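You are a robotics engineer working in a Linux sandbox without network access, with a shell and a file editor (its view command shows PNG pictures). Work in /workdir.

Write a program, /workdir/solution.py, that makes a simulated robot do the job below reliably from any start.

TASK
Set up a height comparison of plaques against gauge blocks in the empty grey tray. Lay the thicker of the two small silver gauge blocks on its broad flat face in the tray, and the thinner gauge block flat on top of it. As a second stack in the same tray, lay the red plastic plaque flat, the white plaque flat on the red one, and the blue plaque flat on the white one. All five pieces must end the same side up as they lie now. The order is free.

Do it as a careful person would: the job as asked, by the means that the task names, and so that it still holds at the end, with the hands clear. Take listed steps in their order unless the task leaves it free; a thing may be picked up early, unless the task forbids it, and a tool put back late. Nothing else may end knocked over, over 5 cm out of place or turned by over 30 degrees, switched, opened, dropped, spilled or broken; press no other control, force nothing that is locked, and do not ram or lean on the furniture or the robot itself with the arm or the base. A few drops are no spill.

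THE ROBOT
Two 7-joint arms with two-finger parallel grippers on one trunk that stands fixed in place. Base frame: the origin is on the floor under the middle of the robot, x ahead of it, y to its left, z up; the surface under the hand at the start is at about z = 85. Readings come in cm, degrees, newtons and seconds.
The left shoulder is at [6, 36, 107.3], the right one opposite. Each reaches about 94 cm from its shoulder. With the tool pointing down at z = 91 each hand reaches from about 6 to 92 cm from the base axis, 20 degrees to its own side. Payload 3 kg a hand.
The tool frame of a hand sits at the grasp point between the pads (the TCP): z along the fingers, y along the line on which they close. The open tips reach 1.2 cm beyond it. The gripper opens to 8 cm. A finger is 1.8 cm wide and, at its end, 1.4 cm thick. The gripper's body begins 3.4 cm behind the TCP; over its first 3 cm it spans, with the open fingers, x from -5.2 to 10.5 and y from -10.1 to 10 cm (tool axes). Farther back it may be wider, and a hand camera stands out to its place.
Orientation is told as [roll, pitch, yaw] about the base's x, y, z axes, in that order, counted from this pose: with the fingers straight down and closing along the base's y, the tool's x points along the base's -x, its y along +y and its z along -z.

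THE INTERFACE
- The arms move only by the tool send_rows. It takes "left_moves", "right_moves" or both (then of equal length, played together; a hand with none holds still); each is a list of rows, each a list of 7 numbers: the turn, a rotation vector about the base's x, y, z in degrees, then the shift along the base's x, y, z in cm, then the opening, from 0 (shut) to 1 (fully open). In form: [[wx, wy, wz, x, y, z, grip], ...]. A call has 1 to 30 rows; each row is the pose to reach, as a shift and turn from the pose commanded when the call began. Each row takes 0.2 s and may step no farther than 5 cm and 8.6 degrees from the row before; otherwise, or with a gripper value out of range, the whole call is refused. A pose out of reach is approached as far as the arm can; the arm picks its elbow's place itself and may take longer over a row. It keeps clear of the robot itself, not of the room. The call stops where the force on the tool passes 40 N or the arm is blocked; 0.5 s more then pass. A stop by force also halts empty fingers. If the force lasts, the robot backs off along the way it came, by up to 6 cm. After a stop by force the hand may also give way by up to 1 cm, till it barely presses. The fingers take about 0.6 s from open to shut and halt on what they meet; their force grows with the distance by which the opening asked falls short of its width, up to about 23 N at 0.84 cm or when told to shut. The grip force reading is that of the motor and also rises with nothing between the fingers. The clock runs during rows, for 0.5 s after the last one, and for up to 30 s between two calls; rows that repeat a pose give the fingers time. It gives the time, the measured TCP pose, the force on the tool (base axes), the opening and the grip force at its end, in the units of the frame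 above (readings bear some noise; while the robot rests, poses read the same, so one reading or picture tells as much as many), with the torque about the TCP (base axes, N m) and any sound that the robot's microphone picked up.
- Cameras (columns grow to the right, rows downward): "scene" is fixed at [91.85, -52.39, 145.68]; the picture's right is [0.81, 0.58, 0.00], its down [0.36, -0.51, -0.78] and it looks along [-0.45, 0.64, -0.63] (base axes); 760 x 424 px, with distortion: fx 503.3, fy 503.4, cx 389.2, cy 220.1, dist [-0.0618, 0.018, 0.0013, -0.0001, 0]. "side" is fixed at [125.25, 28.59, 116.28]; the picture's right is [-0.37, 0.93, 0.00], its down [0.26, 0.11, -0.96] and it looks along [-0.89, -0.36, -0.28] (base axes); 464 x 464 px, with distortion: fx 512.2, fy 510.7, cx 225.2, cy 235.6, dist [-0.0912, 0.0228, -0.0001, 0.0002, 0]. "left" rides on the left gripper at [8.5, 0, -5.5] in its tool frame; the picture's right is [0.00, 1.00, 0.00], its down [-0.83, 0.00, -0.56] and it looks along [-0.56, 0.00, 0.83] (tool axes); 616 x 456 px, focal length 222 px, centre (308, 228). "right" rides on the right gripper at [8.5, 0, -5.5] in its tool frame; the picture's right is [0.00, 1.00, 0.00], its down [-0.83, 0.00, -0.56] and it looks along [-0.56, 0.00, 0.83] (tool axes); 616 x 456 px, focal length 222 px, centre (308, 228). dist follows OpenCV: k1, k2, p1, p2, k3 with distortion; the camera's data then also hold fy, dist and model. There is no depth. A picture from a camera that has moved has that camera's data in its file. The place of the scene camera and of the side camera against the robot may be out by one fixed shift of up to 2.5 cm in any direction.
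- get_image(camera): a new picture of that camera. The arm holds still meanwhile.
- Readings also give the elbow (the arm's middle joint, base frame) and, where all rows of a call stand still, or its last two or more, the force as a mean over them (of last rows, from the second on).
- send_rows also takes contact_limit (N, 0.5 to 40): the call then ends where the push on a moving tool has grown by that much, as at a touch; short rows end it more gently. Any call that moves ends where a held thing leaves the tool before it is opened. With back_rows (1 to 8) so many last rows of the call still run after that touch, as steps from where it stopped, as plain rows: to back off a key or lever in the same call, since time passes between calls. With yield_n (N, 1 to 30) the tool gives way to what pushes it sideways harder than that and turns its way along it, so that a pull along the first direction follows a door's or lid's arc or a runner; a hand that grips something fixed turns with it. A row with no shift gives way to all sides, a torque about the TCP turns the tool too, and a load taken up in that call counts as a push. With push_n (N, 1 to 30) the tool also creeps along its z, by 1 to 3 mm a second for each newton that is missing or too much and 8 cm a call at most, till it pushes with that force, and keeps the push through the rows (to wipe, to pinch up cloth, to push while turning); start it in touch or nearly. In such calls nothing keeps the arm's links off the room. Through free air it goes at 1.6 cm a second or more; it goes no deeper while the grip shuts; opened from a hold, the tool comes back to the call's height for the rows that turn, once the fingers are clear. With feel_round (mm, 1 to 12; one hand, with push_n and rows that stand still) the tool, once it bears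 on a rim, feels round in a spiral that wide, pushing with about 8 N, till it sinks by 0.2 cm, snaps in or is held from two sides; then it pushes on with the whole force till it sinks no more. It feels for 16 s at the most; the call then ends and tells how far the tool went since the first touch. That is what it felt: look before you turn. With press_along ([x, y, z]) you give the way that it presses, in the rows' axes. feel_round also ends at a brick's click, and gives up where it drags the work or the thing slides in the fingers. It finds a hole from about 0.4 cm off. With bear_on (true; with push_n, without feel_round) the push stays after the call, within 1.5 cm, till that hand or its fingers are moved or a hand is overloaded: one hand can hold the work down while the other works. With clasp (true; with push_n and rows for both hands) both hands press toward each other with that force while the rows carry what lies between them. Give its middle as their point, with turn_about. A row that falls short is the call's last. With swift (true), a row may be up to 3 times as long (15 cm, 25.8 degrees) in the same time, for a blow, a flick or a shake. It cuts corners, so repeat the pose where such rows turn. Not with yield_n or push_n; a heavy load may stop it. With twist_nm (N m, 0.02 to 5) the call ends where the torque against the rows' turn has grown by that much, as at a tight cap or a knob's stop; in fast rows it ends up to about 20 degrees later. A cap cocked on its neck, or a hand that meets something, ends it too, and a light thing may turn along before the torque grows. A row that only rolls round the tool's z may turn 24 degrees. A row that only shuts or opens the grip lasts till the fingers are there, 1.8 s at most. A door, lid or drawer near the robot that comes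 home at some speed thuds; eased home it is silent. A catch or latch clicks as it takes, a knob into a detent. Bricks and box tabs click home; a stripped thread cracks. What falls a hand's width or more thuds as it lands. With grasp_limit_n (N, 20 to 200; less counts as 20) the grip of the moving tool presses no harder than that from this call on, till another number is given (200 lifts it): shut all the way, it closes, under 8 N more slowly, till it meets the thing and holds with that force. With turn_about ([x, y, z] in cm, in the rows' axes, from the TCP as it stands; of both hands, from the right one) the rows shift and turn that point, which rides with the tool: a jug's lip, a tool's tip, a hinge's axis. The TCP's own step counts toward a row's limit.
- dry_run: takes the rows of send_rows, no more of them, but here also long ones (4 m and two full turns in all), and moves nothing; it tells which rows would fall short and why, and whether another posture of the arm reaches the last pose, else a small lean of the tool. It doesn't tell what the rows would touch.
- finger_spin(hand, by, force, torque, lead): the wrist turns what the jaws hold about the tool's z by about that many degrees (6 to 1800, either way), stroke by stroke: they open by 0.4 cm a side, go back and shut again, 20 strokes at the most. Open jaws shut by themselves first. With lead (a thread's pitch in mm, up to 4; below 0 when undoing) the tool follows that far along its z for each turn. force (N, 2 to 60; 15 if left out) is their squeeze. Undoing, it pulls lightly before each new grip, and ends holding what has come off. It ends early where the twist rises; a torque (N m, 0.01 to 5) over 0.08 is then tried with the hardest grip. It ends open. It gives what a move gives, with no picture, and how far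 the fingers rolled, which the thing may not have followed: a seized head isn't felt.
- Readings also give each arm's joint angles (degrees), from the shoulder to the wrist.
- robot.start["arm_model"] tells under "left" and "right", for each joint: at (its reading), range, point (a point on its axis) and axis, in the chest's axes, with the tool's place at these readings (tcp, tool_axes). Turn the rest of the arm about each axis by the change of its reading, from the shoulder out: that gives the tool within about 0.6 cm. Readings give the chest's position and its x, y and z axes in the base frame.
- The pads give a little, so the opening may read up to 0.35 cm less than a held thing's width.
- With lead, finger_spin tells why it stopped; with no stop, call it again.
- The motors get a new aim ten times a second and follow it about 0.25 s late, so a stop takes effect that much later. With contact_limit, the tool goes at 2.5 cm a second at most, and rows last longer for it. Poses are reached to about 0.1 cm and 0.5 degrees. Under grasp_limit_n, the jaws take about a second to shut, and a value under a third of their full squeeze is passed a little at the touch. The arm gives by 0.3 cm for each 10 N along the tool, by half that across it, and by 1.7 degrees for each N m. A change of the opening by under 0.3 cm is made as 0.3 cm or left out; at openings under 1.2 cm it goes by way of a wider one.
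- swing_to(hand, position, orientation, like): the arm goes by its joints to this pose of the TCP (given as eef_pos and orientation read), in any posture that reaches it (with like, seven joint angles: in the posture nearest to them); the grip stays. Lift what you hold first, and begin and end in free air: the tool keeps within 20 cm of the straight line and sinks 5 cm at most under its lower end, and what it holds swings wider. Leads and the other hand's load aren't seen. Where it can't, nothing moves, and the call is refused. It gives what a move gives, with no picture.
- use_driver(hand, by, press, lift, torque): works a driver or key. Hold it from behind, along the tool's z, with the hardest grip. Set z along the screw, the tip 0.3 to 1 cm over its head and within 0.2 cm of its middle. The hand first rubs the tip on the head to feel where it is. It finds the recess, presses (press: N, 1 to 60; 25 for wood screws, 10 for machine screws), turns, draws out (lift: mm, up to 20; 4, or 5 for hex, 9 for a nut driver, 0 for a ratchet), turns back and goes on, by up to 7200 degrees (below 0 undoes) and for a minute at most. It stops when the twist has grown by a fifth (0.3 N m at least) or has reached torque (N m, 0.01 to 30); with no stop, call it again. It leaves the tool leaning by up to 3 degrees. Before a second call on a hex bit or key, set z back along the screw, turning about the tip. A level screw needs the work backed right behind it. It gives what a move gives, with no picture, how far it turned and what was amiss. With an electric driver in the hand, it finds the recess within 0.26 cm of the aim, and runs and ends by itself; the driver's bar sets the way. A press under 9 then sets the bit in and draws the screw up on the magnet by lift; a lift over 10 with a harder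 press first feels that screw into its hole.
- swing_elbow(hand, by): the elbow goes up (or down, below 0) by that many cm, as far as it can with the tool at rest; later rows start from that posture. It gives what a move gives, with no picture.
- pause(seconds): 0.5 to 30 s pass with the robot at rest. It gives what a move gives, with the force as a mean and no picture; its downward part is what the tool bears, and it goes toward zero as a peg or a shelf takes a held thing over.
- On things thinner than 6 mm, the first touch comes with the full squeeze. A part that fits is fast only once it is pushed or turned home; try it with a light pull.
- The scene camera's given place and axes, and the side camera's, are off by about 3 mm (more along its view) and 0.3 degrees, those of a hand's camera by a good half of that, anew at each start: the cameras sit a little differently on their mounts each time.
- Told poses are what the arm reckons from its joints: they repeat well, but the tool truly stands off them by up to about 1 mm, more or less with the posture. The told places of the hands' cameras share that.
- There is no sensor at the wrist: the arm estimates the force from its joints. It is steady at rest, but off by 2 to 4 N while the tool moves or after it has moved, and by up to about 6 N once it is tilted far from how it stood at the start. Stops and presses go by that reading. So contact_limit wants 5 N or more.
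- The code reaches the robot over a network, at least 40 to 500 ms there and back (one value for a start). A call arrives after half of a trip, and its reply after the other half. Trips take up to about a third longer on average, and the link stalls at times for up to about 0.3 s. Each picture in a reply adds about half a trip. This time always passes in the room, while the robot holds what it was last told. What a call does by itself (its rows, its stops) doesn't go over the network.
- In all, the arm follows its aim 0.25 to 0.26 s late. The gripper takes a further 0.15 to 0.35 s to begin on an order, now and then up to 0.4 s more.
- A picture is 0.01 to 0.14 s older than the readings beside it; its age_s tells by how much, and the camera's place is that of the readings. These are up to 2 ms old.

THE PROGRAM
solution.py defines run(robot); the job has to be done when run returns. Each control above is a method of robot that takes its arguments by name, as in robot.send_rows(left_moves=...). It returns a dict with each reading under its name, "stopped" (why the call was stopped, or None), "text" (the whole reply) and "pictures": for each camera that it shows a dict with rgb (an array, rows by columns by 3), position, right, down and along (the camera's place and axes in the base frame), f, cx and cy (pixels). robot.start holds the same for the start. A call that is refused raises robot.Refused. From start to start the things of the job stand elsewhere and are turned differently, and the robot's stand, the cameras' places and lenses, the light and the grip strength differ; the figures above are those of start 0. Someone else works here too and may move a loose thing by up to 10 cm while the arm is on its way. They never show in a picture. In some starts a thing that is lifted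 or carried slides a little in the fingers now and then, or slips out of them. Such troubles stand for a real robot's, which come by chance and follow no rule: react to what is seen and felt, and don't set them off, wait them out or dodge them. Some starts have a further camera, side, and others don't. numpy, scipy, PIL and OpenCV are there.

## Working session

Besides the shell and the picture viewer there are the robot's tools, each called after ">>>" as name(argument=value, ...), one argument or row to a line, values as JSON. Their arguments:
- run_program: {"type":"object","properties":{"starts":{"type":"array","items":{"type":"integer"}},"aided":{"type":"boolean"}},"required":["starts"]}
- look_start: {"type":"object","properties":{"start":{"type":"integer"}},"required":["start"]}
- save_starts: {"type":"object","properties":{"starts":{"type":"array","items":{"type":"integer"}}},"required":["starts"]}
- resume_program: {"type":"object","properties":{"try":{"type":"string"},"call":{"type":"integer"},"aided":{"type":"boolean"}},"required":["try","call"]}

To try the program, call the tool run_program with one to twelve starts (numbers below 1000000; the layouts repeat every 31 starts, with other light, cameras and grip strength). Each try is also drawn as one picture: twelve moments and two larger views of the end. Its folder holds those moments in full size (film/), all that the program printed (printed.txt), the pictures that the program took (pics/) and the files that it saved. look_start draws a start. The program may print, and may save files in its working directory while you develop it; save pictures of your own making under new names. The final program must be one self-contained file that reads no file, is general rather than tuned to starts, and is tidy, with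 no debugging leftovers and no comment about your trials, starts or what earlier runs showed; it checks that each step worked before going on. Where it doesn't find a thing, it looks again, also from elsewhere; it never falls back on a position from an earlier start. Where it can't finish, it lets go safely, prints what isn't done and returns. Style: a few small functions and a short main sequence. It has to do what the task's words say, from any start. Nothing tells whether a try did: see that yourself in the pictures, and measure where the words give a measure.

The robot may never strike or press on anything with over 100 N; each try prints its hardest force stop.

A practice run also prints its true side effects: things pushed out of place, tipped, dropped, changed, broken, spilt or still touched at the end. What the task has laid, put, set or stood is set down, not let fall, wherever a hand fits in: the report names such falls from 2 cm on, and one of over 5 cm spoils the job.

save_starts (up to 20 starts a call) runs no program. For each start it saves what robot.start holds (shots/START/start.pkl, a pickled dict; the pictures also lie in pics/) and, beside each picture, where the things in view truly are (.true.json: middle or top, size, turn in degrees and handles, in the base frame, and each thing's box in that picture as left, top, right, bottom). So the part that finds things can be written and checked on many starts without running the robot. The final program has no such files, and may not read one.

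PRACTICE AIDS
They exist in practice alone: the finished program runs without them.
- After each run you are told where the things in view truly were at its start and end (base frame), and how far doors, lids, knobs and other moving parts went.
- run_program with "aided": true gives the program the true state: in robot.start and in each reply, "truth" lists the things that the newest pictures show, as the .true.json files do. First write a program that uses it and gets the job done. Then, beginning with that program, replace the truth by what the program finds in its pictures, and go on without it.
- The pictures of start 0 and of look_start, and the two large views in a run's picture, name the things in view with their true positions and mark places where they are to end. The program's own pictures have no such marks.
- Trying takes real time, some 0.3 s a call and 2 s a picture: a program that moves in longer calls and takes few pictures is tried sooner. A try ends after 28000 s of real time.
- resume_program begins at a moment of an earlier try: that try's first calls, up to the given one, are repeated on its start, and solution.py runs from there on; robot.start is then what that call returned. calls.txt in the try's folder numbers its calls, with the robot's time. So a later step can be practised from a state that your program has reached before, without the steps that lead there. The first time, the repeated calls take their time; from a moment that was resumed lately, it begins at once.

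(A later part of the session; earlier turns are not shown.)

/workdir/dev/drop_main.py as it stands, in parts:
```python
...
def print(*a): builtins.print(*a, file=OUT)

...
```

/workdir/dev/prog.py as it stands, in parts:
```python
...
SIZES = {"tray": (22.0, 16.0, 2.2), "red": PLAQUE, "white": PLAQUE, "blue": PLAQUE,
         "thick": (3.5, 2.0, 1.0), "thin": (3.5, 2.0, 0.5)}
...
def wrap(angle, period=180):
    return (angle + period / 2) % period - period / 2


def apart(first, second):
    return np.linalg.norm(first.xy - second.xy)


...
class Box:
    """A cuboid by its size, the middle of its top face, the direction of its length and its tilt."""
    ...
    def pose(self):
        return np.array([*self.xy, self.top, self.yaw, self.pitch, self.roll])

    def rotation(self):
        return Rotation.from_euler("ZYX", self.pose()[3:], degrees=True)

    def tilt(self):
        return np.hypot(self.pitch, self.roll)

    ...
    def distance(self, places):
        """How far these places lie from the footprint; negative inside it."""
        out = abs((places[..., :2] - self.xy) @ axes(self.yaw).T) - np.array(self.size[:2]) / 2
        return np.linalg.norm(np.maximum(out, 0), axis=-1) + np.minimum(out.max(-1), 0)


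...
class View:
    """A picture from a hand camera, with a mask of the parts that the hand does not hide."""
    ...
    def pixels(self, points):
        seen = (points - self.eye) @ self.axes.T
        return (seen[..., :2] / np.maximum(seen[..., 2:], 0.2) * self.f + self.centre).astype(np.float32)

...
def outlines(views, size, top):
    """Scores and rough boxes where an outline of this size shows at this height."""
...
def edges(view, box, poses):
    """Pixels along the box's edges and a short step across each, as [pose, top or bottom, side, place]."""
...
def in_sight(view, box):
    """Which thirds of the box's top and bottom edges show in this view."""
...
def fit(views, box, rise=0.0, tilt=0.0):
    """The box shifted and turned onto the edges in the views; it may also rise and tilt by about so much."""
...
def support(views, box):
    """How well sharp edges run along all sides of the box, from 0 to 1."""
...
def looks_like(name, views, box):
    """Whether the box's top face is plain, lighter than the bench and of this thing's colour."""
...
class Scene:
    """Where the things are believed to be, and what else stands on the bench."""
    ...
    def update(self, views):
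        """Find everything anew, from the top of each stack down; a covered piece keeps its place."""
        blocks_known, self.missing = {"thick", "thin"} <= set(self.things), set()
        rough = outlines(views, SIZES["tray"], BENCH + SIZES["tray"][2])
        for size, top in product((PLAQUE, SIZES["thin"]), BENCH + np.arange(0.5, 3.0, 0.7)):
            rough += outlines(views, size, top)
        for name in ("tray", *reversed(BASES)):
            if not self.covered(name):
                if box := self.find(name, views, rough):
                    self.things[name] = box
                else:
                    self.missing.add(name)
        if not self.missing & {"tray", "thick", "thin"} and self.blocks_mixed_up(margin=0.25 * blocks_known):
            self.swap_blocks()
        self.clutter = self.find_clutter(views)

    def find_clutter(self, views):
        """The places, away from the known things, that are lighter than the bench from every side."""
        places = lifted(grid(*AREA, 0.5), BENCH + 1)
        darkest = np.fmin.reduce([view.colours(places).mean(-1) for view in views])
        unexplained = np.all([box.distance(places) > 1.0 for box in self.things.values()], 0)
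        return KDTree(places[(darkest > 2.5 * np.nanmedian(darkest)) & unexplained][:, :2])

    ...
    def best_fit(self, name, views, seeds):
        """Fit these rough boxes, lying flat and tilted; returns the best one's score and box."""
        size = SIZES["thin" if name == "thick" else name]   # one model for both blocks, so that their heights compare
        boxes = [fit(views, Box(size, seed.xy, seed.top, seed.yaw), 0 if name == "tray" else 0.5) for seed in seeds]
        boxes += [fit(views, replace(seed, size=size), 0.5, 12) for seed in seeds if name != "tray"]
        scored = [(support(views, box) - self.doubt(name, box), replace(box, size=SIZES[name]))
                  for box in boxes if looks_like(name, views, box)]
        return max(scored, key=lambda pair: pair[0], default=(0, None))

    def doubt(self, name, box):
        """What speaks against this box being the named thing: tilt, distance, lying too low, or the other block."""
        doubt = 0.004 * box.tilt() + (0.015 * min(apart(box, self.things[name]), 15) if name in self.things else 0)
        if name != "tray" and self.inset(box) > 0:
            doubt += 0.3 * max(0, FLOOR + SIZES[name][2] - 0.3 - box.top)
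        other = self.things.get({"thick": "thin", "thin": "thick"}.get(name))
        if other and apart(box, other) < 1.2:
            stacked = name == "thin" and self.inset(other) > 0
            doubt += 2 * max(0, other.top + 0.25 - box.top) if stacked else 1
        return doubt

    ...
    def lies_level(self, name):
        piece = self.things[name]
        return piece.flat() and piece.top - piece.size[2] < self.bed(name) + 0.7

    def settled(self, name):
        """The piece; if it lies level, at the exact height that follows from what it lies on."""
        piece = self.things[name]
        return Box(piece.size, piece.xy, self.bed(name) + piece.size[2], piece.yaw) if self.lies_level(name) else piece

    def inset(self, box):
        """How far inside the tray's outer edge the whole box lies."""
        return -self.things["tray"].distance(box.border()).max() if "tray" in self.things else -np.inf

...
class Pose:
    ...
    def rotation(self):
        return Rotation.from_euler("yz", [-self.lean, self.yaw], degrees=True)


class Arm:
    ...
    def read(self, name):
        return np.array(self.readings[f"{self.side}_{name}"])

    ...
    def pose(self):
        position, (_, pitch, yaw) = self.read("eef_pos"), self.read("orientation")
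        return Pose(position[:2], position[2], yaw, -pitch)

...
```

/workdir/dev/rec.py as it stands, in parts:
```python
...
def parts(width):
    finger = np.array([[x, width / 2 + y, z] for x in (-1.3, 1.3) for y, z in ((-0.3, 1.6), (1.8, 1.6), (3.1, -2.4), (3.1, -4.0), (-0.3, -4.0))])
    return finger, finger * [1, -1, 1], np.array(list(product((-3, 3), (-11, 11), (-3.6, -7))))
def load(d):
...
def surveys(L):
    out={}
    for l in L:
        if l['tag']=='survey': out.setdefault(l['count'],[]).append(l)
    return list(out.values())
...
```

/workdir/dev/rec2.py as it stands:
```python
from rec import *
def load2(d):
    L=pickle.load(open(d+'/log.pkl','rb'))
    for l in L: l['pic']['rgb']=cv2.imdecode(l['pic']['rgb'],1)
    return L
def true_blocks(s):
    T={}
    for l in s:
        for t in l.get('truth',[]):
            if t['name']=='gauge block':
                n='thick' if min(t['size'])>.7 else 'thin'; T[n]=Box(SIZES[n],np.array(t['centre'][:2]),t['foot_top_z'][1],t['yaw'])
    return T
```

View /tmp/a.png

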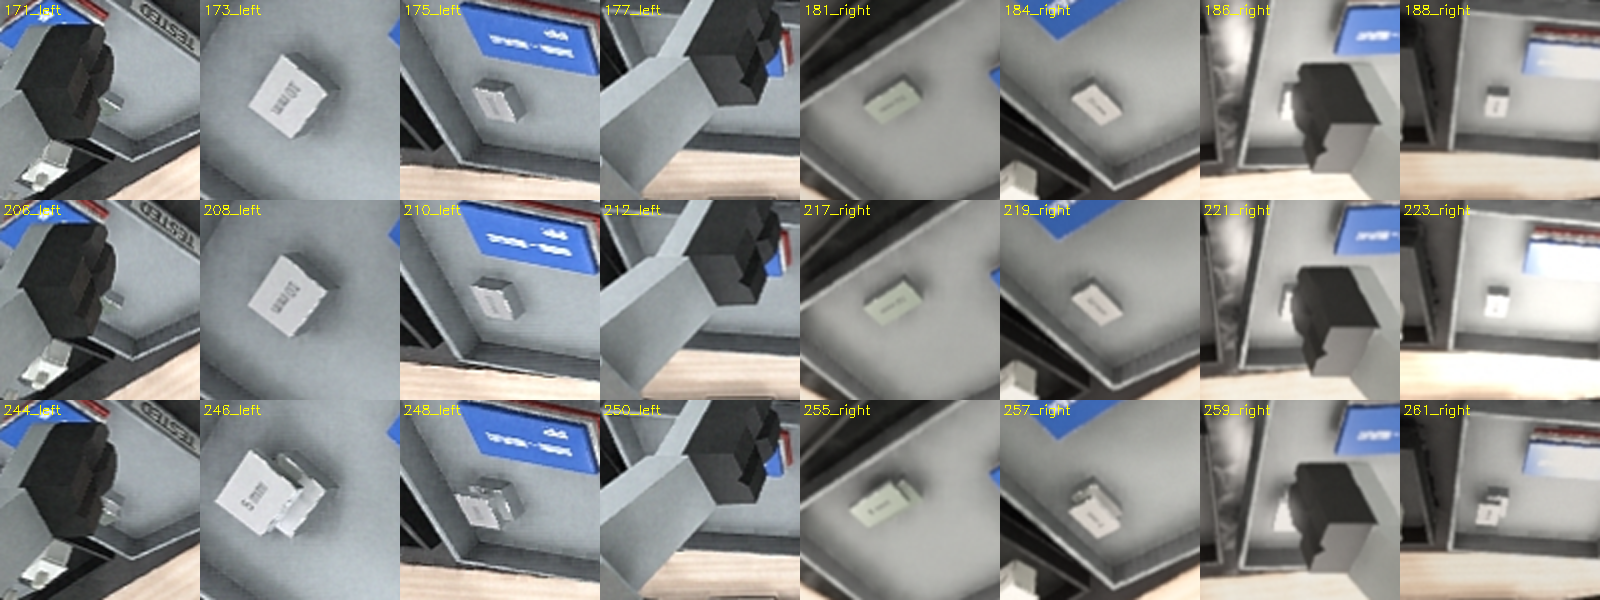

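View /tmp/b.png

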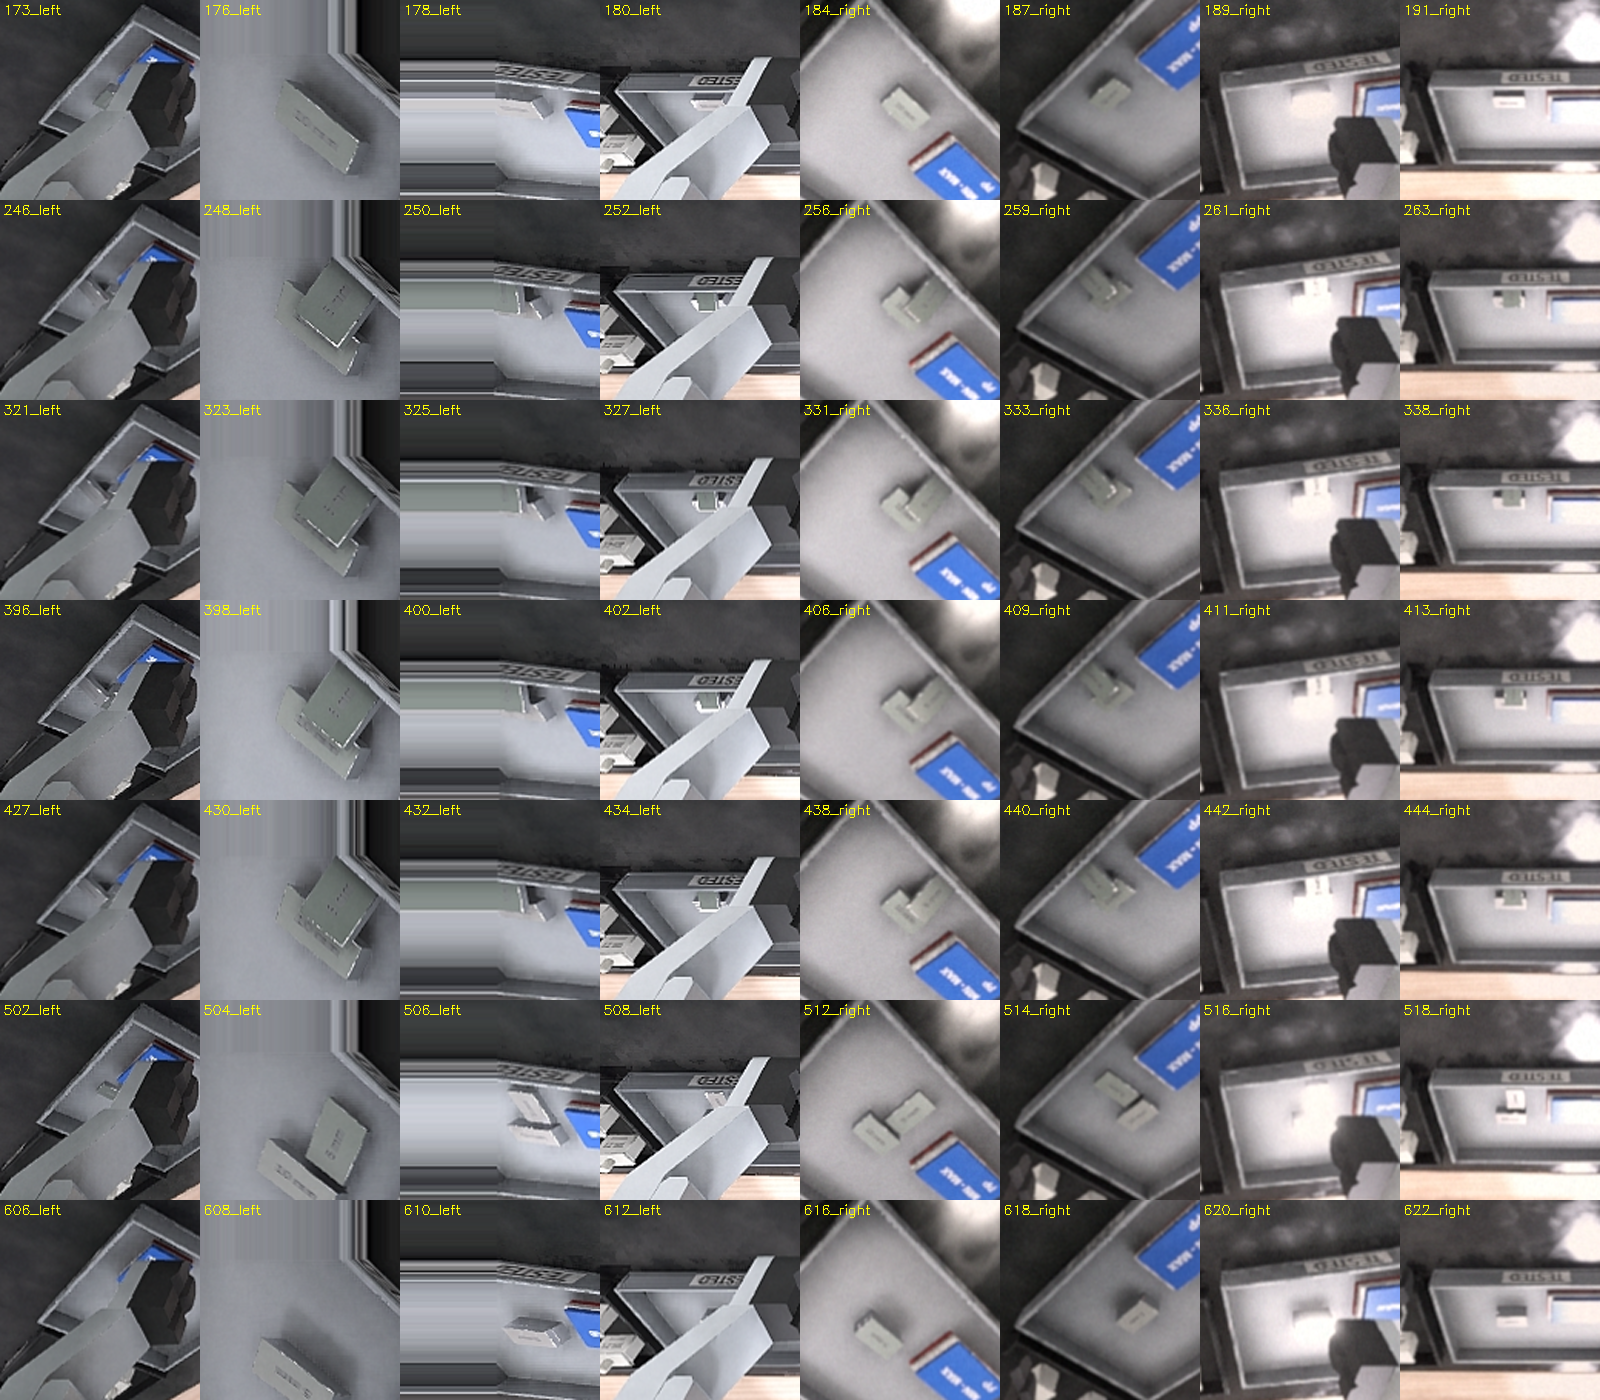

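```bash
cd /workdir/dev; python3 - <<'EOF'
s=open('prog.py').read()
old=s[s.index('        size = SIZES["thin" if name == "thick" else name]'):s.index('        scored = [(support(views, box)')]
A=s.replace(old,'''        # On the bench both blocks get the same model, so that their heights compare.
        seeds = [replace(seed, size=SIZES["thin" if name == "thick" and self.inset(seed) < 0 else name])
                 for seed in seeds]
        boxes = [fit(views, replace(seed, pitch=0, roll=0), 0 if name == "tray" else 0.5) for seed in seeds]
        boxes += [fit(views, seed, 0.5, 12) for seed in seeds if name != "tray"]
''')
open('vA.py','w').write(A)
def addB(t):
    return t.replace('''        self.clutter = self.find_clutter(views)
''','''        for name in found:
            if self.inset(self.things[name]) > 0 and self.lies_level(name):
                self.things[name] = fit(views, self.settled(name))
        self.clutter = self.find_clutter(views)
''').replace('''                    self.things[name] = box
''','''                    self.things[name] = box
                    found.append(name)
''').replace('''        rough = outlines(views, SIZES["tray"]''','''        found = []
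        rough = outlines(views, SIZES["tray"]''')
open('vB.py','w').write(addB(s)); open('vC.py','w').write(addB(A))
EOF
(for m in prog vA vB vC; do echo "== $m"; MOD=$m SHOW=6 python3 bench.py 009 012 013 014 015 016 017 019; done) > /tmp/bench1.txt 2>&1; cat /tmp/bench1.txt
```

```text
Still running in the background as job /tmp/bash_jobs.1000/9fe6de558dd1 (pid 6830).
```

```bash
cat /tmp/bench1.txt
```

```text
== prog
bench 85 bad 0 e50/95 0.10 0.31 s0/5/50 0.45 0.63 0.80 dt95 4
tray 70 bad 4 e50/95 0.16 0.42 s0/5/50 0.40 0.44 0.59 dt95 6
     014_start48:9:thick  e5.75 dz-0.51 a8 dt0/0 s0.51
     014_start48:9:thin  e5.67 dz0.48 a7 dt0/0 s0.60
     016_start27:9:thick  e0.46 dz-0.32 a1 dt0/0 s0.57
     019_start713:6:thick  e0.58 dz-0.44 a4 dt7/0 s0.58
stack 28 bad 0 e50/95 0.15 0.28 s0/5/50 0.45 0.47 0.61 dt95 3
onplaq 36 bad 3 e50/95 0.17 0.52 s0/5/50 0.28 0.44 0.68 dt95 6
     014_start34:14:thick  e0.53 dz-0.70 a16 dt0/0 s0.34
     014_start34:15:thick  e3.57 dz-0.40 a75 dt57/0 s0.47
     014_start34:16:thick MISSING e0.52 dz-0.70 a16 dt0/0 s0.28
rim 1 bad 0 e50/95 0.06 0.06 s0/5/50 0.56 0.56 0.56 dt95 0
lean 10 bad 8 e50/95 0.58 0.71 s0/5/50 0.35 0.36 0.39 dt95 38
     016_start0:6:thin  e0.45 dz0.34 a87 dt33/33 s0.47
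     016_start18:10:thin  e0.78 dz-0.96 a20 dt36/36 s0.39
     016_start4:8:thin  e0.62 dz-1.36 a18 dt35/35 s0.36
     016_start4:9:thin  e0.59 dz-1.40 a11 dt35/35 s0.40
     016_start4:10:thin  e0.57 dz-1.61 a9 dt34/34 s0.38
     016_start4:11:thin  e0.59 dz-1.59 a10 dt34/34 s0.43
386s
== vA
bench 85 bad 0 e50/95 0.10 0.29 s0/5/50 0.45 0.63 0.80 dt95 4
tray 70 bad 3 e50/95 0.16 0.32 s0/5/50 0.38 0.41 0.59 dt95 2
     014_start48:9:thick  e5.72 dz-0.55 a6 dt0/0 s0.48
     014_start48:9:thin  e5.67 dz0.48 a7 dt0/0 s0.60
     017_start92:10:thick  e1.88 dz0.09 a1 dt0/0 s0.46
stack 28 bad 0 e50/95 0.15 0.28 s0/5/50 0.45 0.47 0.61 dt95 3
onplaq 36 bad 3 e50/95 0.09 0.52 s0/5/50 0.26 0.35 0.67 dt95 4
     014_start34:14:thick  e0.53 dz-0.73 a13 dt0/0 s0.37
     014_start34:15:thick MISSING e0.52 dz-0.70 a16 dt0/0 s0.26
     014_start34:16:thick MISSING e0.52 dz-0.70 a16 dt0/0 s0.31
rim 1 bad 0 e50/95 0.06 0.06 s0/5/50 0.56 0.56 0.56 dt95 0
lean 10 bad 8 e50/95 0.58 0.71 s0/5/50 0.35 0.36 0.39 dt95 38
     016_start0:6:thin  e0.45 dz0.34 a87 dt33/33 s0.47
     016_start18:10:thin  e0.78 dz-0.96 a20 dt36/36 s0.39
     016_start4:8:thin  e0.62 dz-1.36 a18 dt35/35 s0.36
     016_start4:9:thin  e0.59 dz-1.40 a11 dt35/35 s0.40
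     016_start4:10:thin  e0.57 dz-1.61 a9 dt34/34 s0.38
     016_start4:11:thin  e0.59 dz-1.59 a10 dt34/34 s0.43
355s
== vB
bench 85 bad 0 e50/95 0.11 0.30 s0/5/50 0.45 0.63 0.80 dt95 4
tray 70 bad 4 e50/95 0.17 0.45 s0/5/50 0.39 0.43 0.59 dt95 0
     009_start28:6:thick  e0.48 dz0.00 a1 dt0/0 s0.53
     014_start48:9:thick  e6.11 dz0.00 a8 dt0/0 s0.51
     014_start48:9:thin  e6.04 dz0.05 a8 dt0/0 s0.60
     016_start27:8:thick  e1.03 dz-1.26 a32 dt0/0 s0.41
stack 28 bad 0 e50/95 0.18 0.35 s0/5/50 0.46 0.47 0.61 dt95 0
onplaq 36 bad 5 e50/95 0.22 0.55 s0/5/50 0.29 0.34 0.68 dt95 3
     014_start34:9:thick  e0.65 dz0.50 a2 dt0/0 s0.78
     014_start34:14:thick  e0.37 dz0.00 a30 dt0/0 s0.35
     014_start34:15:thick  e3.57 dz-0.42 a76 dt57/0 s0.34
     014_start34:16:thick MISSING e0.52 dz-0.70 a16 dt0/0 s0.29
     014_start34:18:thick  e0.19 dz0.06 a3 dt12/0 s0.61
rim 1 bad 0 e50/95 0.05 0.05 s0/5/50 0.56 0.56 0.56 dt95 0
lean 10 bad 7 e50/95 0.58 0.92 s0/5/50 0.37 0.38 0.41 dt95 38
     016_start0:6:thin  e0.46 dz0.38 a87 dt33/33 s0.47
     016_start4:8:thin  e0.61 dz-1.38 a17 dt35/35 s0.40
     016_start4:9:thin  e0.59 dz-1.50 a10 dt35/35 s0.40
     016_start4:10:thin  e0.57 dz-1.62 a10 dt34/34 s0.38
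     016_start4:11:thin  e0.59 dz-1.60 a10 dt34/34 s0.43
     016_start8:8:thin  e0.96 dz-1.05 a81 dt37/37 s0.37
375s
== vC
```

```bash
sed -n '/== vC/,$p' /tmp/bench1.txt; cd /workdir; grep -n -A7 "SURVEY 1[01] " runs/017_start92/log.txt | cut -c1-170; grep -A7 "SURVEY [89] " runs/014_start48/log.txt | cut -c1-170
```

```text
== vC
bench 85 bad 0 e50/95 0.11 0.31 s0/5/50 0.45 0.63 0.80 dt95 5
tray 70 bad 5 e50/95 0.17 0.96 s0/5/50 0.38 0.41 0.59 dt95 0
     009_start28:6:thick  e0.49 dz0.00 a1 dt0/0 s0.47
     014_start48:9:thick  e6.11 dz0.00 a8 dt0/0 s0.49
     014_start48:9:thin  e6.04 dz0.05 a8 dt0/0 s0.60
     016_start27:8:thick  e1.35 dz-0.37 a1 dt36/0 s0.41
     017_start92:10:thick  e1.80 dz0.00 a1 dt0/0 s0.46
stack 28 bad 0 e50/95 0.18 0.35 s0/5/50 0.46 0.47 0.61 dt95 0
onplaq 36 bad 4 e50/95 0.23 0.55 s0/5/50 0.26 0.37 0.68 dt95 0
     014_start34:9:thick  e0.65 dz0.50 a2 dt0/0 s0.70
     014_start34:14:thick  e0.51 dz0.00 a34 dt0/0 s0.35
     014_start34:15:thick MISSING e0.52 dz-0.70 a16 dt0/0 s0.26
     014_start34:16:thick  e1.26 dz0.50 a69 dt0/0 s0.38
rim 1 bad 0 e50/95 0.05 0.05 s0/5/50 0.56 0.56 0.56 dt95 0
lean 10 bad 7 e50/95 0.58 0.92 s0/5/50 0.37 0.38 0.41 dt95 38
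     016_start0:6:thin  e0.46 dz0.38 a87 dt33/33 s0.47
     016_start4:8:thin  e0.61 dz-1.38 a17 dt35/35 s0.40
     016_start4:9:thin  e0.59 dz-1.50 a10 dt35/35 s0.40
     016_start4:10:thin  e0.57 dz-1.62 a10 dt34/34 s0.38
     016_start4:11:thin  e0.59 dz-1.60 a10 dt34/34 s0.43
     016_start8:8:thin  e0.96 dz-1.05 a81 dt37/37 s0.37
382s
126: 657.3 SURVEY 10 8 missing 
127- 657.3     tray [ 82.13 -17.85  87.2   92.37   0.     0.  ] s0.64  [e0.20 a-0 z0.0 t]
128- 657.3     thin [ 58.98 -20.23  85.59  60.97   0.     0.  ] s0.82  [e0.03 a-1 z85.5 t0]
129- 657.3     thick [ 78.67 -21.04  86.57  93.5    0.     0.  ] s0.46 IN [e0.18 a-2 z86.4 t0]
130- 657.3     blue [ 80.08 -13.42  86.82  93.92   0.     0.  ] s0.66 IN [e0.19 a0 z86.9 t0]
131- 657.3     white [ 79.99 -13.39  86.24  92.92   0.81  -1.33] covered IN [e0.22 a0 z86.4 t0]
132- 657.3     red [ 79.81 -13.32  85.67  92.38   0.     0.  ] covered IN [e0.32 a-0 z85.9 t0]
133- 657.3 PLAN thin 0 ('right', Grip(turn=0, ahead=0.0, lean=0), array([ 78.67, -21.04,  86.9 ,  93.5 ,   0.  ,   0.  ]), '')
--
140: 729.2 SURVEY 11 8 missing 
141- 729.2     tray [ 82.12 -17.81  87.2   92.1    0.     0.  ] s0.59  [e0.16 a-0 z0.0 t]
142- 729.2     thin [ 78.82 -21.11  87.08  95.31   0.     0.  ] s0.53 IN [e0.16 a-1 z86.9 t0]
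143- 729.2     thick [ 78.67 -21.04  86.57  93.5    0.     0.  ] covered IN [e0.18 a-2 z86.4 t0]
144- 729.2     blue [ 79.92 -13.56  86.7   93.51   0.     0.  ] s0.56 IN [e0.09 a0 z86.9 t0]
145- 729.2     white [ 79.99 -13.39  86.24  92.92   0.81  -1.33] covered IN [e0.22 a0 z86.4 t0]
146- 729.2     red [ 79.81 -13.32  85.67  92.38   0.     0.  ] covered IN [e0.32 a-0 z85.9 t0]
 483.4 SURVEY 8 8 missing 
 483.4     tray [ 75.32 -14.59  87.2   13.86   0.     0.  ] s0.83  [e0.08 a0 z0.0 t]
 483.4     thin [74.92 -8.63 85.82 22.75  0.    0.  ] s0.67  [e0.08 a-2 z85.9 t0]
 483.4     thick [ 77.43 -10.3   86.15   9.52   4.79  -2.36] s0.60 IN [e0.13 a4 z86.4 t0]
 483.4     blue [ 70.57 -13.41  86.71  11.94   0.     0.  ] s0.66 IN [e0.23 a0 z86.9 t0]
 483.4     white [ 70.59 -13.13  86.29 192.82  -1.37  -0.82] covered IN [e0.07 a0 z86.4 t0]
 483.4     red [ 70.44 -13.15  85.76  12.5    1.93   0.76] covered IN [e0.08 a1 z85.9 t0]
 483.4 PLAN thin 2 ('right', Grip(turn=0, ahead=0.9800000000000001, lean=0), array([ 77.43, -10.3 ,  86.9 ,   9.52,   0.  ,   0.  ]), '')
--
 540.2 SURVEY 9 8 missing 
 540.2     tray [ 75.33 -14.57  87.2   13.86   0.     0.  ] s0.78  [e0.08 a0 z0.0 t]
 540.2     thin [74.89 -8.6  85.89 22.26  0.    0.  ] s0.62  [e0.11 a-1 z85.9 t0]
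 540.2     thick [ 79.17 -12.46  86.32  14.64  -0.99   3.3 ] s0.65 IN [e0.06 a-1 z86.4 t0]
 540.2     blue [ 70.61 -13.42  86.68  11.74   0.     0.  ] s0.68 IN [e0.19 a0 z86.9 t0]
 540.2     white [ 70.59 -13.13  86.29 192.82  -1.37  -0.82] covered IN [e0.07 a0 z86.4 t0]
 540.2     red [ 70.44 -13.15  85.76  12.5    1.93   0.76] covered IN [e0.08 a1 z85.9 t0]
 540.2 PLAN thin 3 ('right', Grip(turn=0, ahead=0.9800000000000001, lean=0), array([ 79.17, -12.46,  86.9 ,  14.64,   0.  ,   0.  ]), '')
```

```bash
cd /workdir/dev; cat > bench2.py <<'EOF'
import importlib,sys,os,pickle,glob,time
import numpy as np, cv2
cv2.setNumThreads(1)
from multiprocessing import Pool
from rec2 import load2,surveys,parts
from scipy.spatial.transform import Rotation
MODS=[importlib.import_module(m) for m in os.environ.get('MODS','prog').split(',')]
def mkview(P,l):
    R=Rotation.from_euler('xyz',l['ori'],degrees=True).as_matrix()@np.diag([-1,1,-1])
    return P.View(l['pic'],[p@R.T+l['tcp'] for p in parts(l['width'])])
OUT={m.__name__:m.outlines for m in MODS}
def job(d):
    res=[]; os.makedirs('/tmp/cache',exist_ok=True)
    for s in surveys(load2(d)):
        if len(s)!=8 or s[0].get('belief') is None: continue
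        T={}
        for l in s:
            for t in l.get('truth',[]):
                if t['name']=='gauge block': T['thick' if min(t['size'])>.7 else 'thin']=t
        B={k:MODS[0].Box(**v) for k,v in s[0]['belief'].items()}
        if len(T)<2 or 'tray' not in B or not {'thick','thin'}<=set(B): continue
        if all(B['tray'].distance(np.array(t['centre'][:2]))>2.5 for t in T.values()): continue
        if np.linalg.norm(B['thick'].xy-T['thick']['centre'][:2])>np.linalg.norm(B['thick'].xy-T['thin']['centre'][:2])+1.5 and np.linalg.norm(B['thin'].xy-T['thin']['centre'][:2])>1.5: continue
        if (d.endswith('016_start0') and s[0]['count']>=6) or (d.endswith('016_start8') and s[0]['count']>=9) or d.endswith('014_start34'): continue
        key='/tmp/cache/%s_%d'%(os.path.basename(d),s[0]['count'])
        for P in MODS:
            V=[mkview(P,l) for l in s]
            def outlines(views,size,top):
                if size[0]>4: return []
                f=key+'_%.1f_%.1f.pkl'%(size[0],top)
                if not os.path.exists(f): pickle.dump([(a,b.__dict__) for a,b in OUT[P.__name__](views,size,top)],open(f,'wb'))
                return [(a,P.Box(**b)) for a,b in pickle.load(open(f,'rb'))]
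            P.outlines=outlines
            for rep in range(int(os.environ.get('REP',1))):
                sc=P.Scene(); sc.things={k:P.Box(**v) for k,v in s[0]['belief'].items()}
                got={}; _bf=sc.best_fit; _find=sc.find
                def bf(name,*a,**k):
                    r=_bf(name,*a,**k); got.setdefault(name,r[0]); return r
                def find(name,*a):
                    if name in('thick','thin') and (B['tray'].distance(np.array(T[name]['centre'][:2]))<2.5 or B['tray'].distance(B[name].xy)<2.5): return _find(name,*a)
                    return sc.things.get(name)
                sc.best_fit=bf; sc.find=find; sc.find_clutter=lambda v:None; sc.update(V)
                stacked=np.linalg.norm(np.subtract(T['thick']['centre'],T['thin']['centre'])[:2])<1.0
                for n,t in T.items():
                    b=sc.things[n]; c=np.array(t['centre'][:2]); tilt=min(t['tilt'],180-t['tilt'])
                    if n not in got or tilt>60: continue
                    dist=B['tray'].distance(c)
                    kind='lean' if tilt>5 else 'bench' if dist>1 else 'rim' if t['foot_top_z'][0]>87 else 'stack' if stacked else 'onplaq' if t['foot_top_z'][0]>85.6 else 'tray'
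                    mid=b.pose()[:3]-b.rotation().apply([0,0,b.size[2]/2])
                    res.append(dict(mod=P.__name__,id='%s:%d:%s'%(os.path.basename(d),s[0]['count']+1,n),kind=kind,missing=n in sc.missing,e=np.linalg.norm(mid[:2]-c),dz=mid[2]-t['centre'][2],a=abs(P.wrap(b.yaw-t['yaw'])),dt=abs(b.tilt()-tilt),tilt=tilt,s=got.get(n,0),level=sc.lies_level(n)))
    return res
if __name__=='__main__':
    ds=[d for a in sys.argv[1:] for d in sorted(glob.glob('../runs/'+a+'*')) if os.path.exists(d+'/log.pkl')]
    t0=time.time(); R=sum(Pool(2).map(job,ds,1),[])
    for P in MODS:
      print('==',P.__name__)
      for kind in ('bench','tray','stack','onplaq','rim','lean'):
        r=[x for x in R if x['kind']==kind and x['mod']==P.__name__]
        if not r: continue
        bad=[x for x in r if x['missing'] or x['e']>.42 or x['a']>7 or x['dt']>(14 if kind=='lean' else 10.9) or (kind in('bench','tray','stack') and not x['level'])]
        print(kind,len(r),'bad',len(bad),'e50/95 %.2f %.2f'%tuple(np.percentile([x['e'] for x in r],[50,95])),'s0/5/50 %.2f %.2f %.2f'%tuple(np.percentile([x['s'] for x in r],[0,5,50])),'dt95 %.0f'%np.percentile([x['dt'] for x in r],95))
        for x in bad[:int(os.environ.get('SHOW',8))*(kind!='lean')]: print('    ',x['id'],'MISSING' if x['missing'] else '','e%.2f dz%.2f a%.0f dt%.0f/%d s%.2f'%(x['e'],x['dz'],x['a'],x['dt'],x['tilt'],x['s']))
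    print('%.0fs'%(time.time()-t0))
EOF
cat > one.py <<'EOF'
import sys,importlib,numpy as np,cv2
from rec2 import load2,surveys
import bench2
P=bench2.MODS[0]
d,k,name=sys.argv[1],int(sys.argv[2]),sys.argv[3]
s=[s for s in surveys(load2('../runs/'+d)) if s[0]['count']==k-1][0]
V=[bench2.mkview(P,l) for l in s]
t=[t for l in s for t in l['truth'] if t['name']=='gauge block' and (min(t['size'])>.7)==(name=='thick')][-1]
tb=P.Box(P.SIZES[name],np.array(t['centre'][:2]),t['foot_top_z'][1],t['yaw'])
sc=P.Scene(); sc.things={k:P.Box(**v) for k,v in s[0]['belief'].items()}
print('belief',sc.things[name].pose().round(2),'true',tb.pose(),'support true',P.support(V,tb),P.support(V,P.fit(V,tb)),P.fit(V,tb).pose().round(2))
sc.update(V); b=sc.things[name]; print(b.pose().round(2),P.support(V,b))
row=[]
for v in V:
    c=v.pixels(np.array([*tb.xy,86.])); c=np.array([np.clip(c[0],0,615),np.clip(c[1],0,455)])
    im=cv2.resize(cv2.getRectSubPix(v.rgb[...,::-1].astype(np.uint8),(80,80),tuple(map(float,c))),(320,320),interpolation=cv2.INTER_CUBIC)
    px,_=P.edges(v,b,b.pose()[None]); sh=P.in_sight(v,b)
    for p,m in zip(px.reshape(-1,2),np.repeat(sh.reshape(-1),4)):
        if m: cv2.circle(im,tuple(((p-c)*4+160).astype(int).tolist()),1,(0,0,255),-1)
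    row.append(im)
cv2.imwrite('/tmp/a.png',np.vstack([np.hstack(row[:4]),np.hstack(row[4:])]))
EOF
for i in 1; do MODS=vA python3 one.py 017_start92 10 thick; done
```

```text
belief [ 78.49 -21.16  86.4   92.52   0.     0.  ] true [ 78.5 -21.   86.4  92.    0.    0. ] support true 0.28041665435775176 0.40930720044469293 [ 78.59 -20.9   86.4   93.33   0.     0.  ]
[ 76.63 -21.12  86.49  93.25   0.     0.  ] 0.5037169301530698
```

View /tmp/a.png

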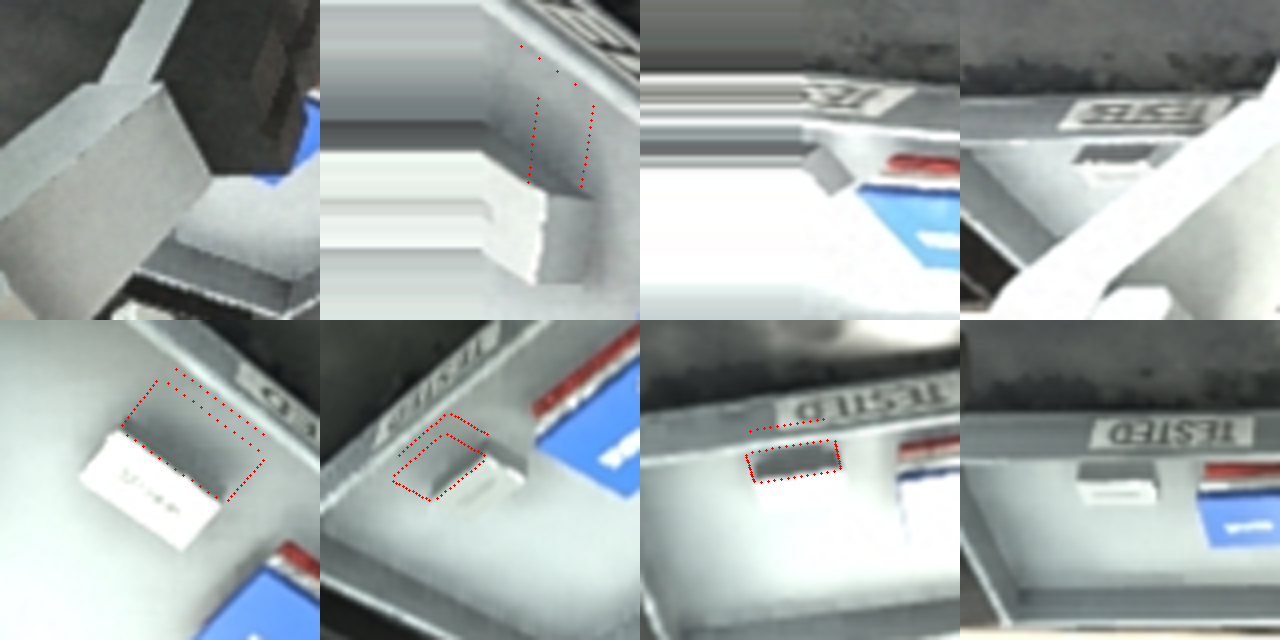

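```bash
cd /workdir/dev; python3 - <<'EOF'
def prior(s,k):
    old=s[s.index('        scored = [(support(views, box)'):s.index('    def doubt(')]
    return s.replace(old,'''        scored = [(self.merit(name, views, box), replace(box, size=SIZES[name]))
                  for box in boxes if looks_like(name, views, box)]
        return max(scored, key=lambda pair: pair[0], default=(0, None))

    def merit(self, name, views, box):
        """How well the box passes for the named thing; its edges count for more where it was last known to lie."""
        unmoved = max(0, 1 - apart(box, self.things[name]) ** 2) if name in self.things else 0
        return support(views, box) * (1 + %s * unmoved) - self.doubt(name, box)

'''%k)
open('vD.py','w').write(prior(open('vA.py').read(),0.35)); open('vE.py','w').write(prior(open('prog.py').read(),0.35))
EOF
MODS=prog,vA,vD,vE REP=2 SHOW=8 timeout 570 python3 bench2.py 009 012 013 014 015 016 017 019
```

```text
(no output)
```

```bash
cd /workdir/dev; pkill -f bench2.py; MODS=vD,vE REP=2 SHOW=10 python3 bench2.py 009 012 013 014 015 016 017 019 > /tmp/bench2.txt 2>&1; cat /tmp/bench2.txt
```

```text
== vD
bench 12 bad 1 e50/95 0.19 0.30 s0/5/50 0.45 0.45 0.67 dt95 7
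     017_start71:10:thin  e0.30 dz-0.04 a2 dt16/0 s0.65
tray 140 bad 7 e50/95 0.16 0.43 s0/5/50 0.46 0.52 0.78 dt95 7
     014_start48:9:thick  e5.72 dz-0.55 a6 dt0/0 s0.48
     014_start48:9:thin  e5.67 dz0.48 a7 dt0/0 s0.61
     014_start48:9:thick  e5.71 dz-0.55 a6 dt0/0 s0.48
     014_start48:9:thin  e5.68 dz0.46 a6 dt3/0 s0.60
     016_start27:8:thick  e1.32 dz-0.24 a3 dt32/0 s0.54
     017_start92:10:thick  e1.88 dz0.08 a1 dt0/0 s0.46
     017_start92:10:thick  e1.88 dz0.07 a1 dt0/0 s0.47
stack 56 bad 1 e50/95 0.15 0.30 s0/5/50 0.60 0.61 0.82 dt95 6
     019_start713:7:thin  e0.76 dz-0.76 a1 dt3/0 s0.80
rim 2 bad 0 e50/95 0.06 0.06 s0/5/50 0.75 0.75 0.75 dt95 0
lean 20 bad 15 e50/95 0.56 0.75 s0/5/50 0.38 0.38 0.51 dt95 37
== vE
bench 12 bad 1 e50/95 0.19 0.30 s0/5/50 0.45 0.45 0.67 dt95 7
     017_start71:10:thin  e0.30 dz-0.04 a2 dt16/0 s0.65
tray 140 bad 12 e50/95 0.15 0.48 s0/5/50 0.51 0.56 0.79 dt95 7
     013_start20:19:thick  e0.48 dz-0.07 a0 dt0/0 s0.85
     014_start48:9:thick  e5.74 dz-0.52 a9 dt0/0 s0.51
     014_start48:9:thin  e5.67 dz0.48 a7 dt0/0 s0.61
     014_start48:9:thick  e5.75 dz-0.51 a8 dt0/0 s0.51
     014_start48:9:thin  e5.68 dz0.46 a6 dt3/0 s0.60
     016_start27:8:thick  e1.21 dz-1.12 a24 dt0/0 s0.54
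     016_start27:9:thick  e0.46 dz-0.31 a1 dt0/0 s0.72
     016_start27:9:thick  e0.45 dz-0.32 a1 dt0/0 s0.72
     016_start27:10:thick  e0.43 dz-0.41 a2 dt0/0 s0.76
     017_start82:5:thick  e0.43 dz-0.32 a1 dt0/0 s0.79
stack 56 bad 1 e50/95 0.15 0.30 s0/5/50 0.60 0.61 0.82 dt95 6
     019_start713:7:thin  e0.76 dz-0.76 a1 dt3/0 s0.80
rim 2 bad 0 e50/95 0.06 0.06 s0/5/50 0.75 0.75 0.75 dt95 0
lean 20 bad 15 e50/95 0.56 0.75 s0/5/50 0.38 0.38 0.51 dt95 37
305s
```

```bash
cd /workdir/dev; cat > cands.py <<'EOF'
import sys,importlib,numpy as np,cv2
from rec2 import load2,surveys
import bench2
np.set_printoptions(precision=2,suppress=True,linewidth=200)
P=bench2.MODS[0]
d,k,name=sys.argv[1],int(sys.argv[2]),sys.argv[3]
s=[s for s in surveys(load2('../runs/'+d)) if s[0]['count']==k-1][0]
V=[bench2.mkview(P,l) for l in s]
T={('thick' if min(t['size'])>.7 else 'thin'):t for l in s for t in l['truth'] if t['name']=='gauge block'}
sc=P.Scene(); sc.things={k:P.Box(**v) for k,v in s[0]['belief'].items()}
for n,t in T.items(): print(n,'true',t['centre'],t['yaw'],t['tilt'],t['foot_top_z'],'belief',sc.things[n].pose())
_m=sc.merit
def merit(n,v,b):
    r=_m(n,v,b)
    if n==name: print('   ',b.pose(),b.size[2],'s%.2f m%.2f'%(P.support(v,b),r))
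    return r
sc.merit=merit; sc.update(V); print(sc.things[name].pose())
EOF
MODS=vD python3 cands.py 017_start92 10 thick; MODS=vD python3 cands.py 016_start27 8 thick;  MODS=vD python3 cands.py 014_start48 9 thin
```

```text
thick true [78.5, -21.0, 85.9] 92.0 0 [85.4, 86.4] belief [ 78.49 -21.16  86.4   92.52   0.     0.  ]
thin true [59.0, -20.2, 85.2] -120.0 0 [85.0, 85.5] belief [ 58.97 -20.26  85.55  61.26   0.     0.  ]
    [ 78.77 -20.98  86.12  92.88   0.     0.  ] 1.0 s0.33 m0.43
    [ 76.58 -21.14  86.53  94.14   0.     0.  ] 1.0 s0.49 m0.46
    [ 80.14 -36.03  85.53 174.35   0.     0.  ] 0.5 s0.20 m-0.02
    [ 78.72 -20.98  86.18  93.08   0.     0.  ] 1.0 s0.34 m0.44
    [ 78.42 -21.05  85.17 115.39 -32.46  48.95] 1.0 s0.49 m0.14
    [ 77.48 -21.14  86.16  81.25  -1.09  31.65] 1.0 s0.36 m0.22
    [ 79.6  -35.69  86.75 170.53  40.26  10.81] 0.5 s0.32 m-0.06
    [ 78.4  -20.94  85.16 115.83 -32.99  50.38] 1.0 s0.50 m0.14
    [ 76.64 -21.12  86.47  93.17   0.     0.  ] 1.0 s0.50 m0.48
    [ 78.19 -21.19  85.52 114.72 -29.52  52.43] 1.0 s0.54 m0.29
[ 76.64 -21.12  86.47  93.17   0.     0.  ]
thick true [76.1, 5.3, 85.9] 2.0 0 [85.4, 86.4] belief [75.4   5.36 86.4  92.16  0.    0.  ]
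thin true [57.0, 0.9, 85.2] 171.0 0 [85.0, 85.5] belief [ 57.     0.62  85.39 171.47   0.     0.  ]
    [75.5   4.6  84.9  25.62  0.    0.  ] 1.0 s0.14 m0.15
    [75.68  5.07 86.76  3.54  0.    0.  ] 0.5 s0.42 m0.54
    [ 88.35 -23.98  85.35 174.48   0.     0.  ] 0.5 s0.47 m0.24
    [ 87.56 -20.67  85.96 187.31   0.     0.  ] 0.5 s0.45 m0.23
    [ 84.35 -25.54  86.46  81.12   0.     0.  ] 0.5 s0.40 m0.17
    [ 75.53   5.34  84.15 114.2    0.     0.  ] 1.0 s0.14 m-0.40
    [75.08  4.94 86.19 -0.03 32.55 -5.85] 1.0 s0.45 m0.42
    [73.37  5.27 87.37 54.77 31.43 37.65] 0.5 s0.52 m0.29
    [ 88.57 -23.98  85.05 192.81   4.69  20.7 ] 0.5 s0.40 m0.09
    [ 88.22 -20.72  86.47 187.23 -32.02  -6.06] 0.5 s0.29 m-0.07
    [ 84.31 -25.49  86.27  80.62   5.49  16.3 ] 0.5 s0.39 m0.10
    [74.5   5.94 85.52 39.94 55.59 32.15] 1.0 s0.57 m0.29
    [75.38  4.85 84.99 39.04  0.    0.  ] 1.0 s0.23 m0.28
    [75.28  5.08 85.63  8.59 23.86 -0.03] 1.0 s0.33 m0.34
[75.28  5.08 85.63  8.59 23.86 -0.03]
thick true [79.2, -12.4, 85.9] 14.0 0 [85.4, 86.4] belief [ 77.43 -10.3   86.15   9.52   4.79  -2.36]
thin true [75.0, -8.6, 85.6] -159.0 0 [85.4, 85.9] belief [ 77.04 -10.75  85.82  22.75   0.     0.  ]
    [ 79.16 -12.46  86.32  13.97   0.     0.  ] 0.5 s0.62 m0.58
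    [74.89 -8.61 85.89 22.32  0.    0.  ] 0.5 s0.62 m0.57
    [ 79.17 -12.46  86.32  14.23   0.     0.  ] 0.5 s0.63 m0.58
    [ 79.53 -35.28  88.72 170.47   0.     0.  ] 0.5 s0.39 m0.17
    [ 74.12 -29.86  87.6  172.41   0.     0.  ] 0.5 s0.37 m0.14
    [ 76.21 -10.61  85.58  19.66   0.     0.  ] 0.5 s0.19 m0.19
    [ 79.17 -12.46  86.33  14.78  -0.98   3.11] 0.5 s0.65 m0.60
    [74.9  -8.6  85.86 21.98  0.57 -1.24] 0.5 s0.62 m0.57
    [ 79.1  -12.48  86.41  14.19  -0.99  -2.91] 0.5 s0.58 m0.53
    [ 80.64 -35.78  86.92 170.33  42.28   9.21] 0.5 s0.37 m-0.03
    [ 74.27 -30.01  86.75 178.34  39.58   9.98] 0.5 s0.35 m-0.04
    [ 75.94 -10.51  85.77  22.66  -0.26 -23.56] 0.5 s0.19 m0.08
    [ 79.16 -12.46  86.32  13.95   0.     0.  ] 0.5 s0.62 m0.58
    [ 79.17 -12.46  86.32  14.8   -0.88   3.31] 0.5 s0.65 m0.60
[ 79.17 -12.46  86.32  14.8   -0.88   3.31]
```

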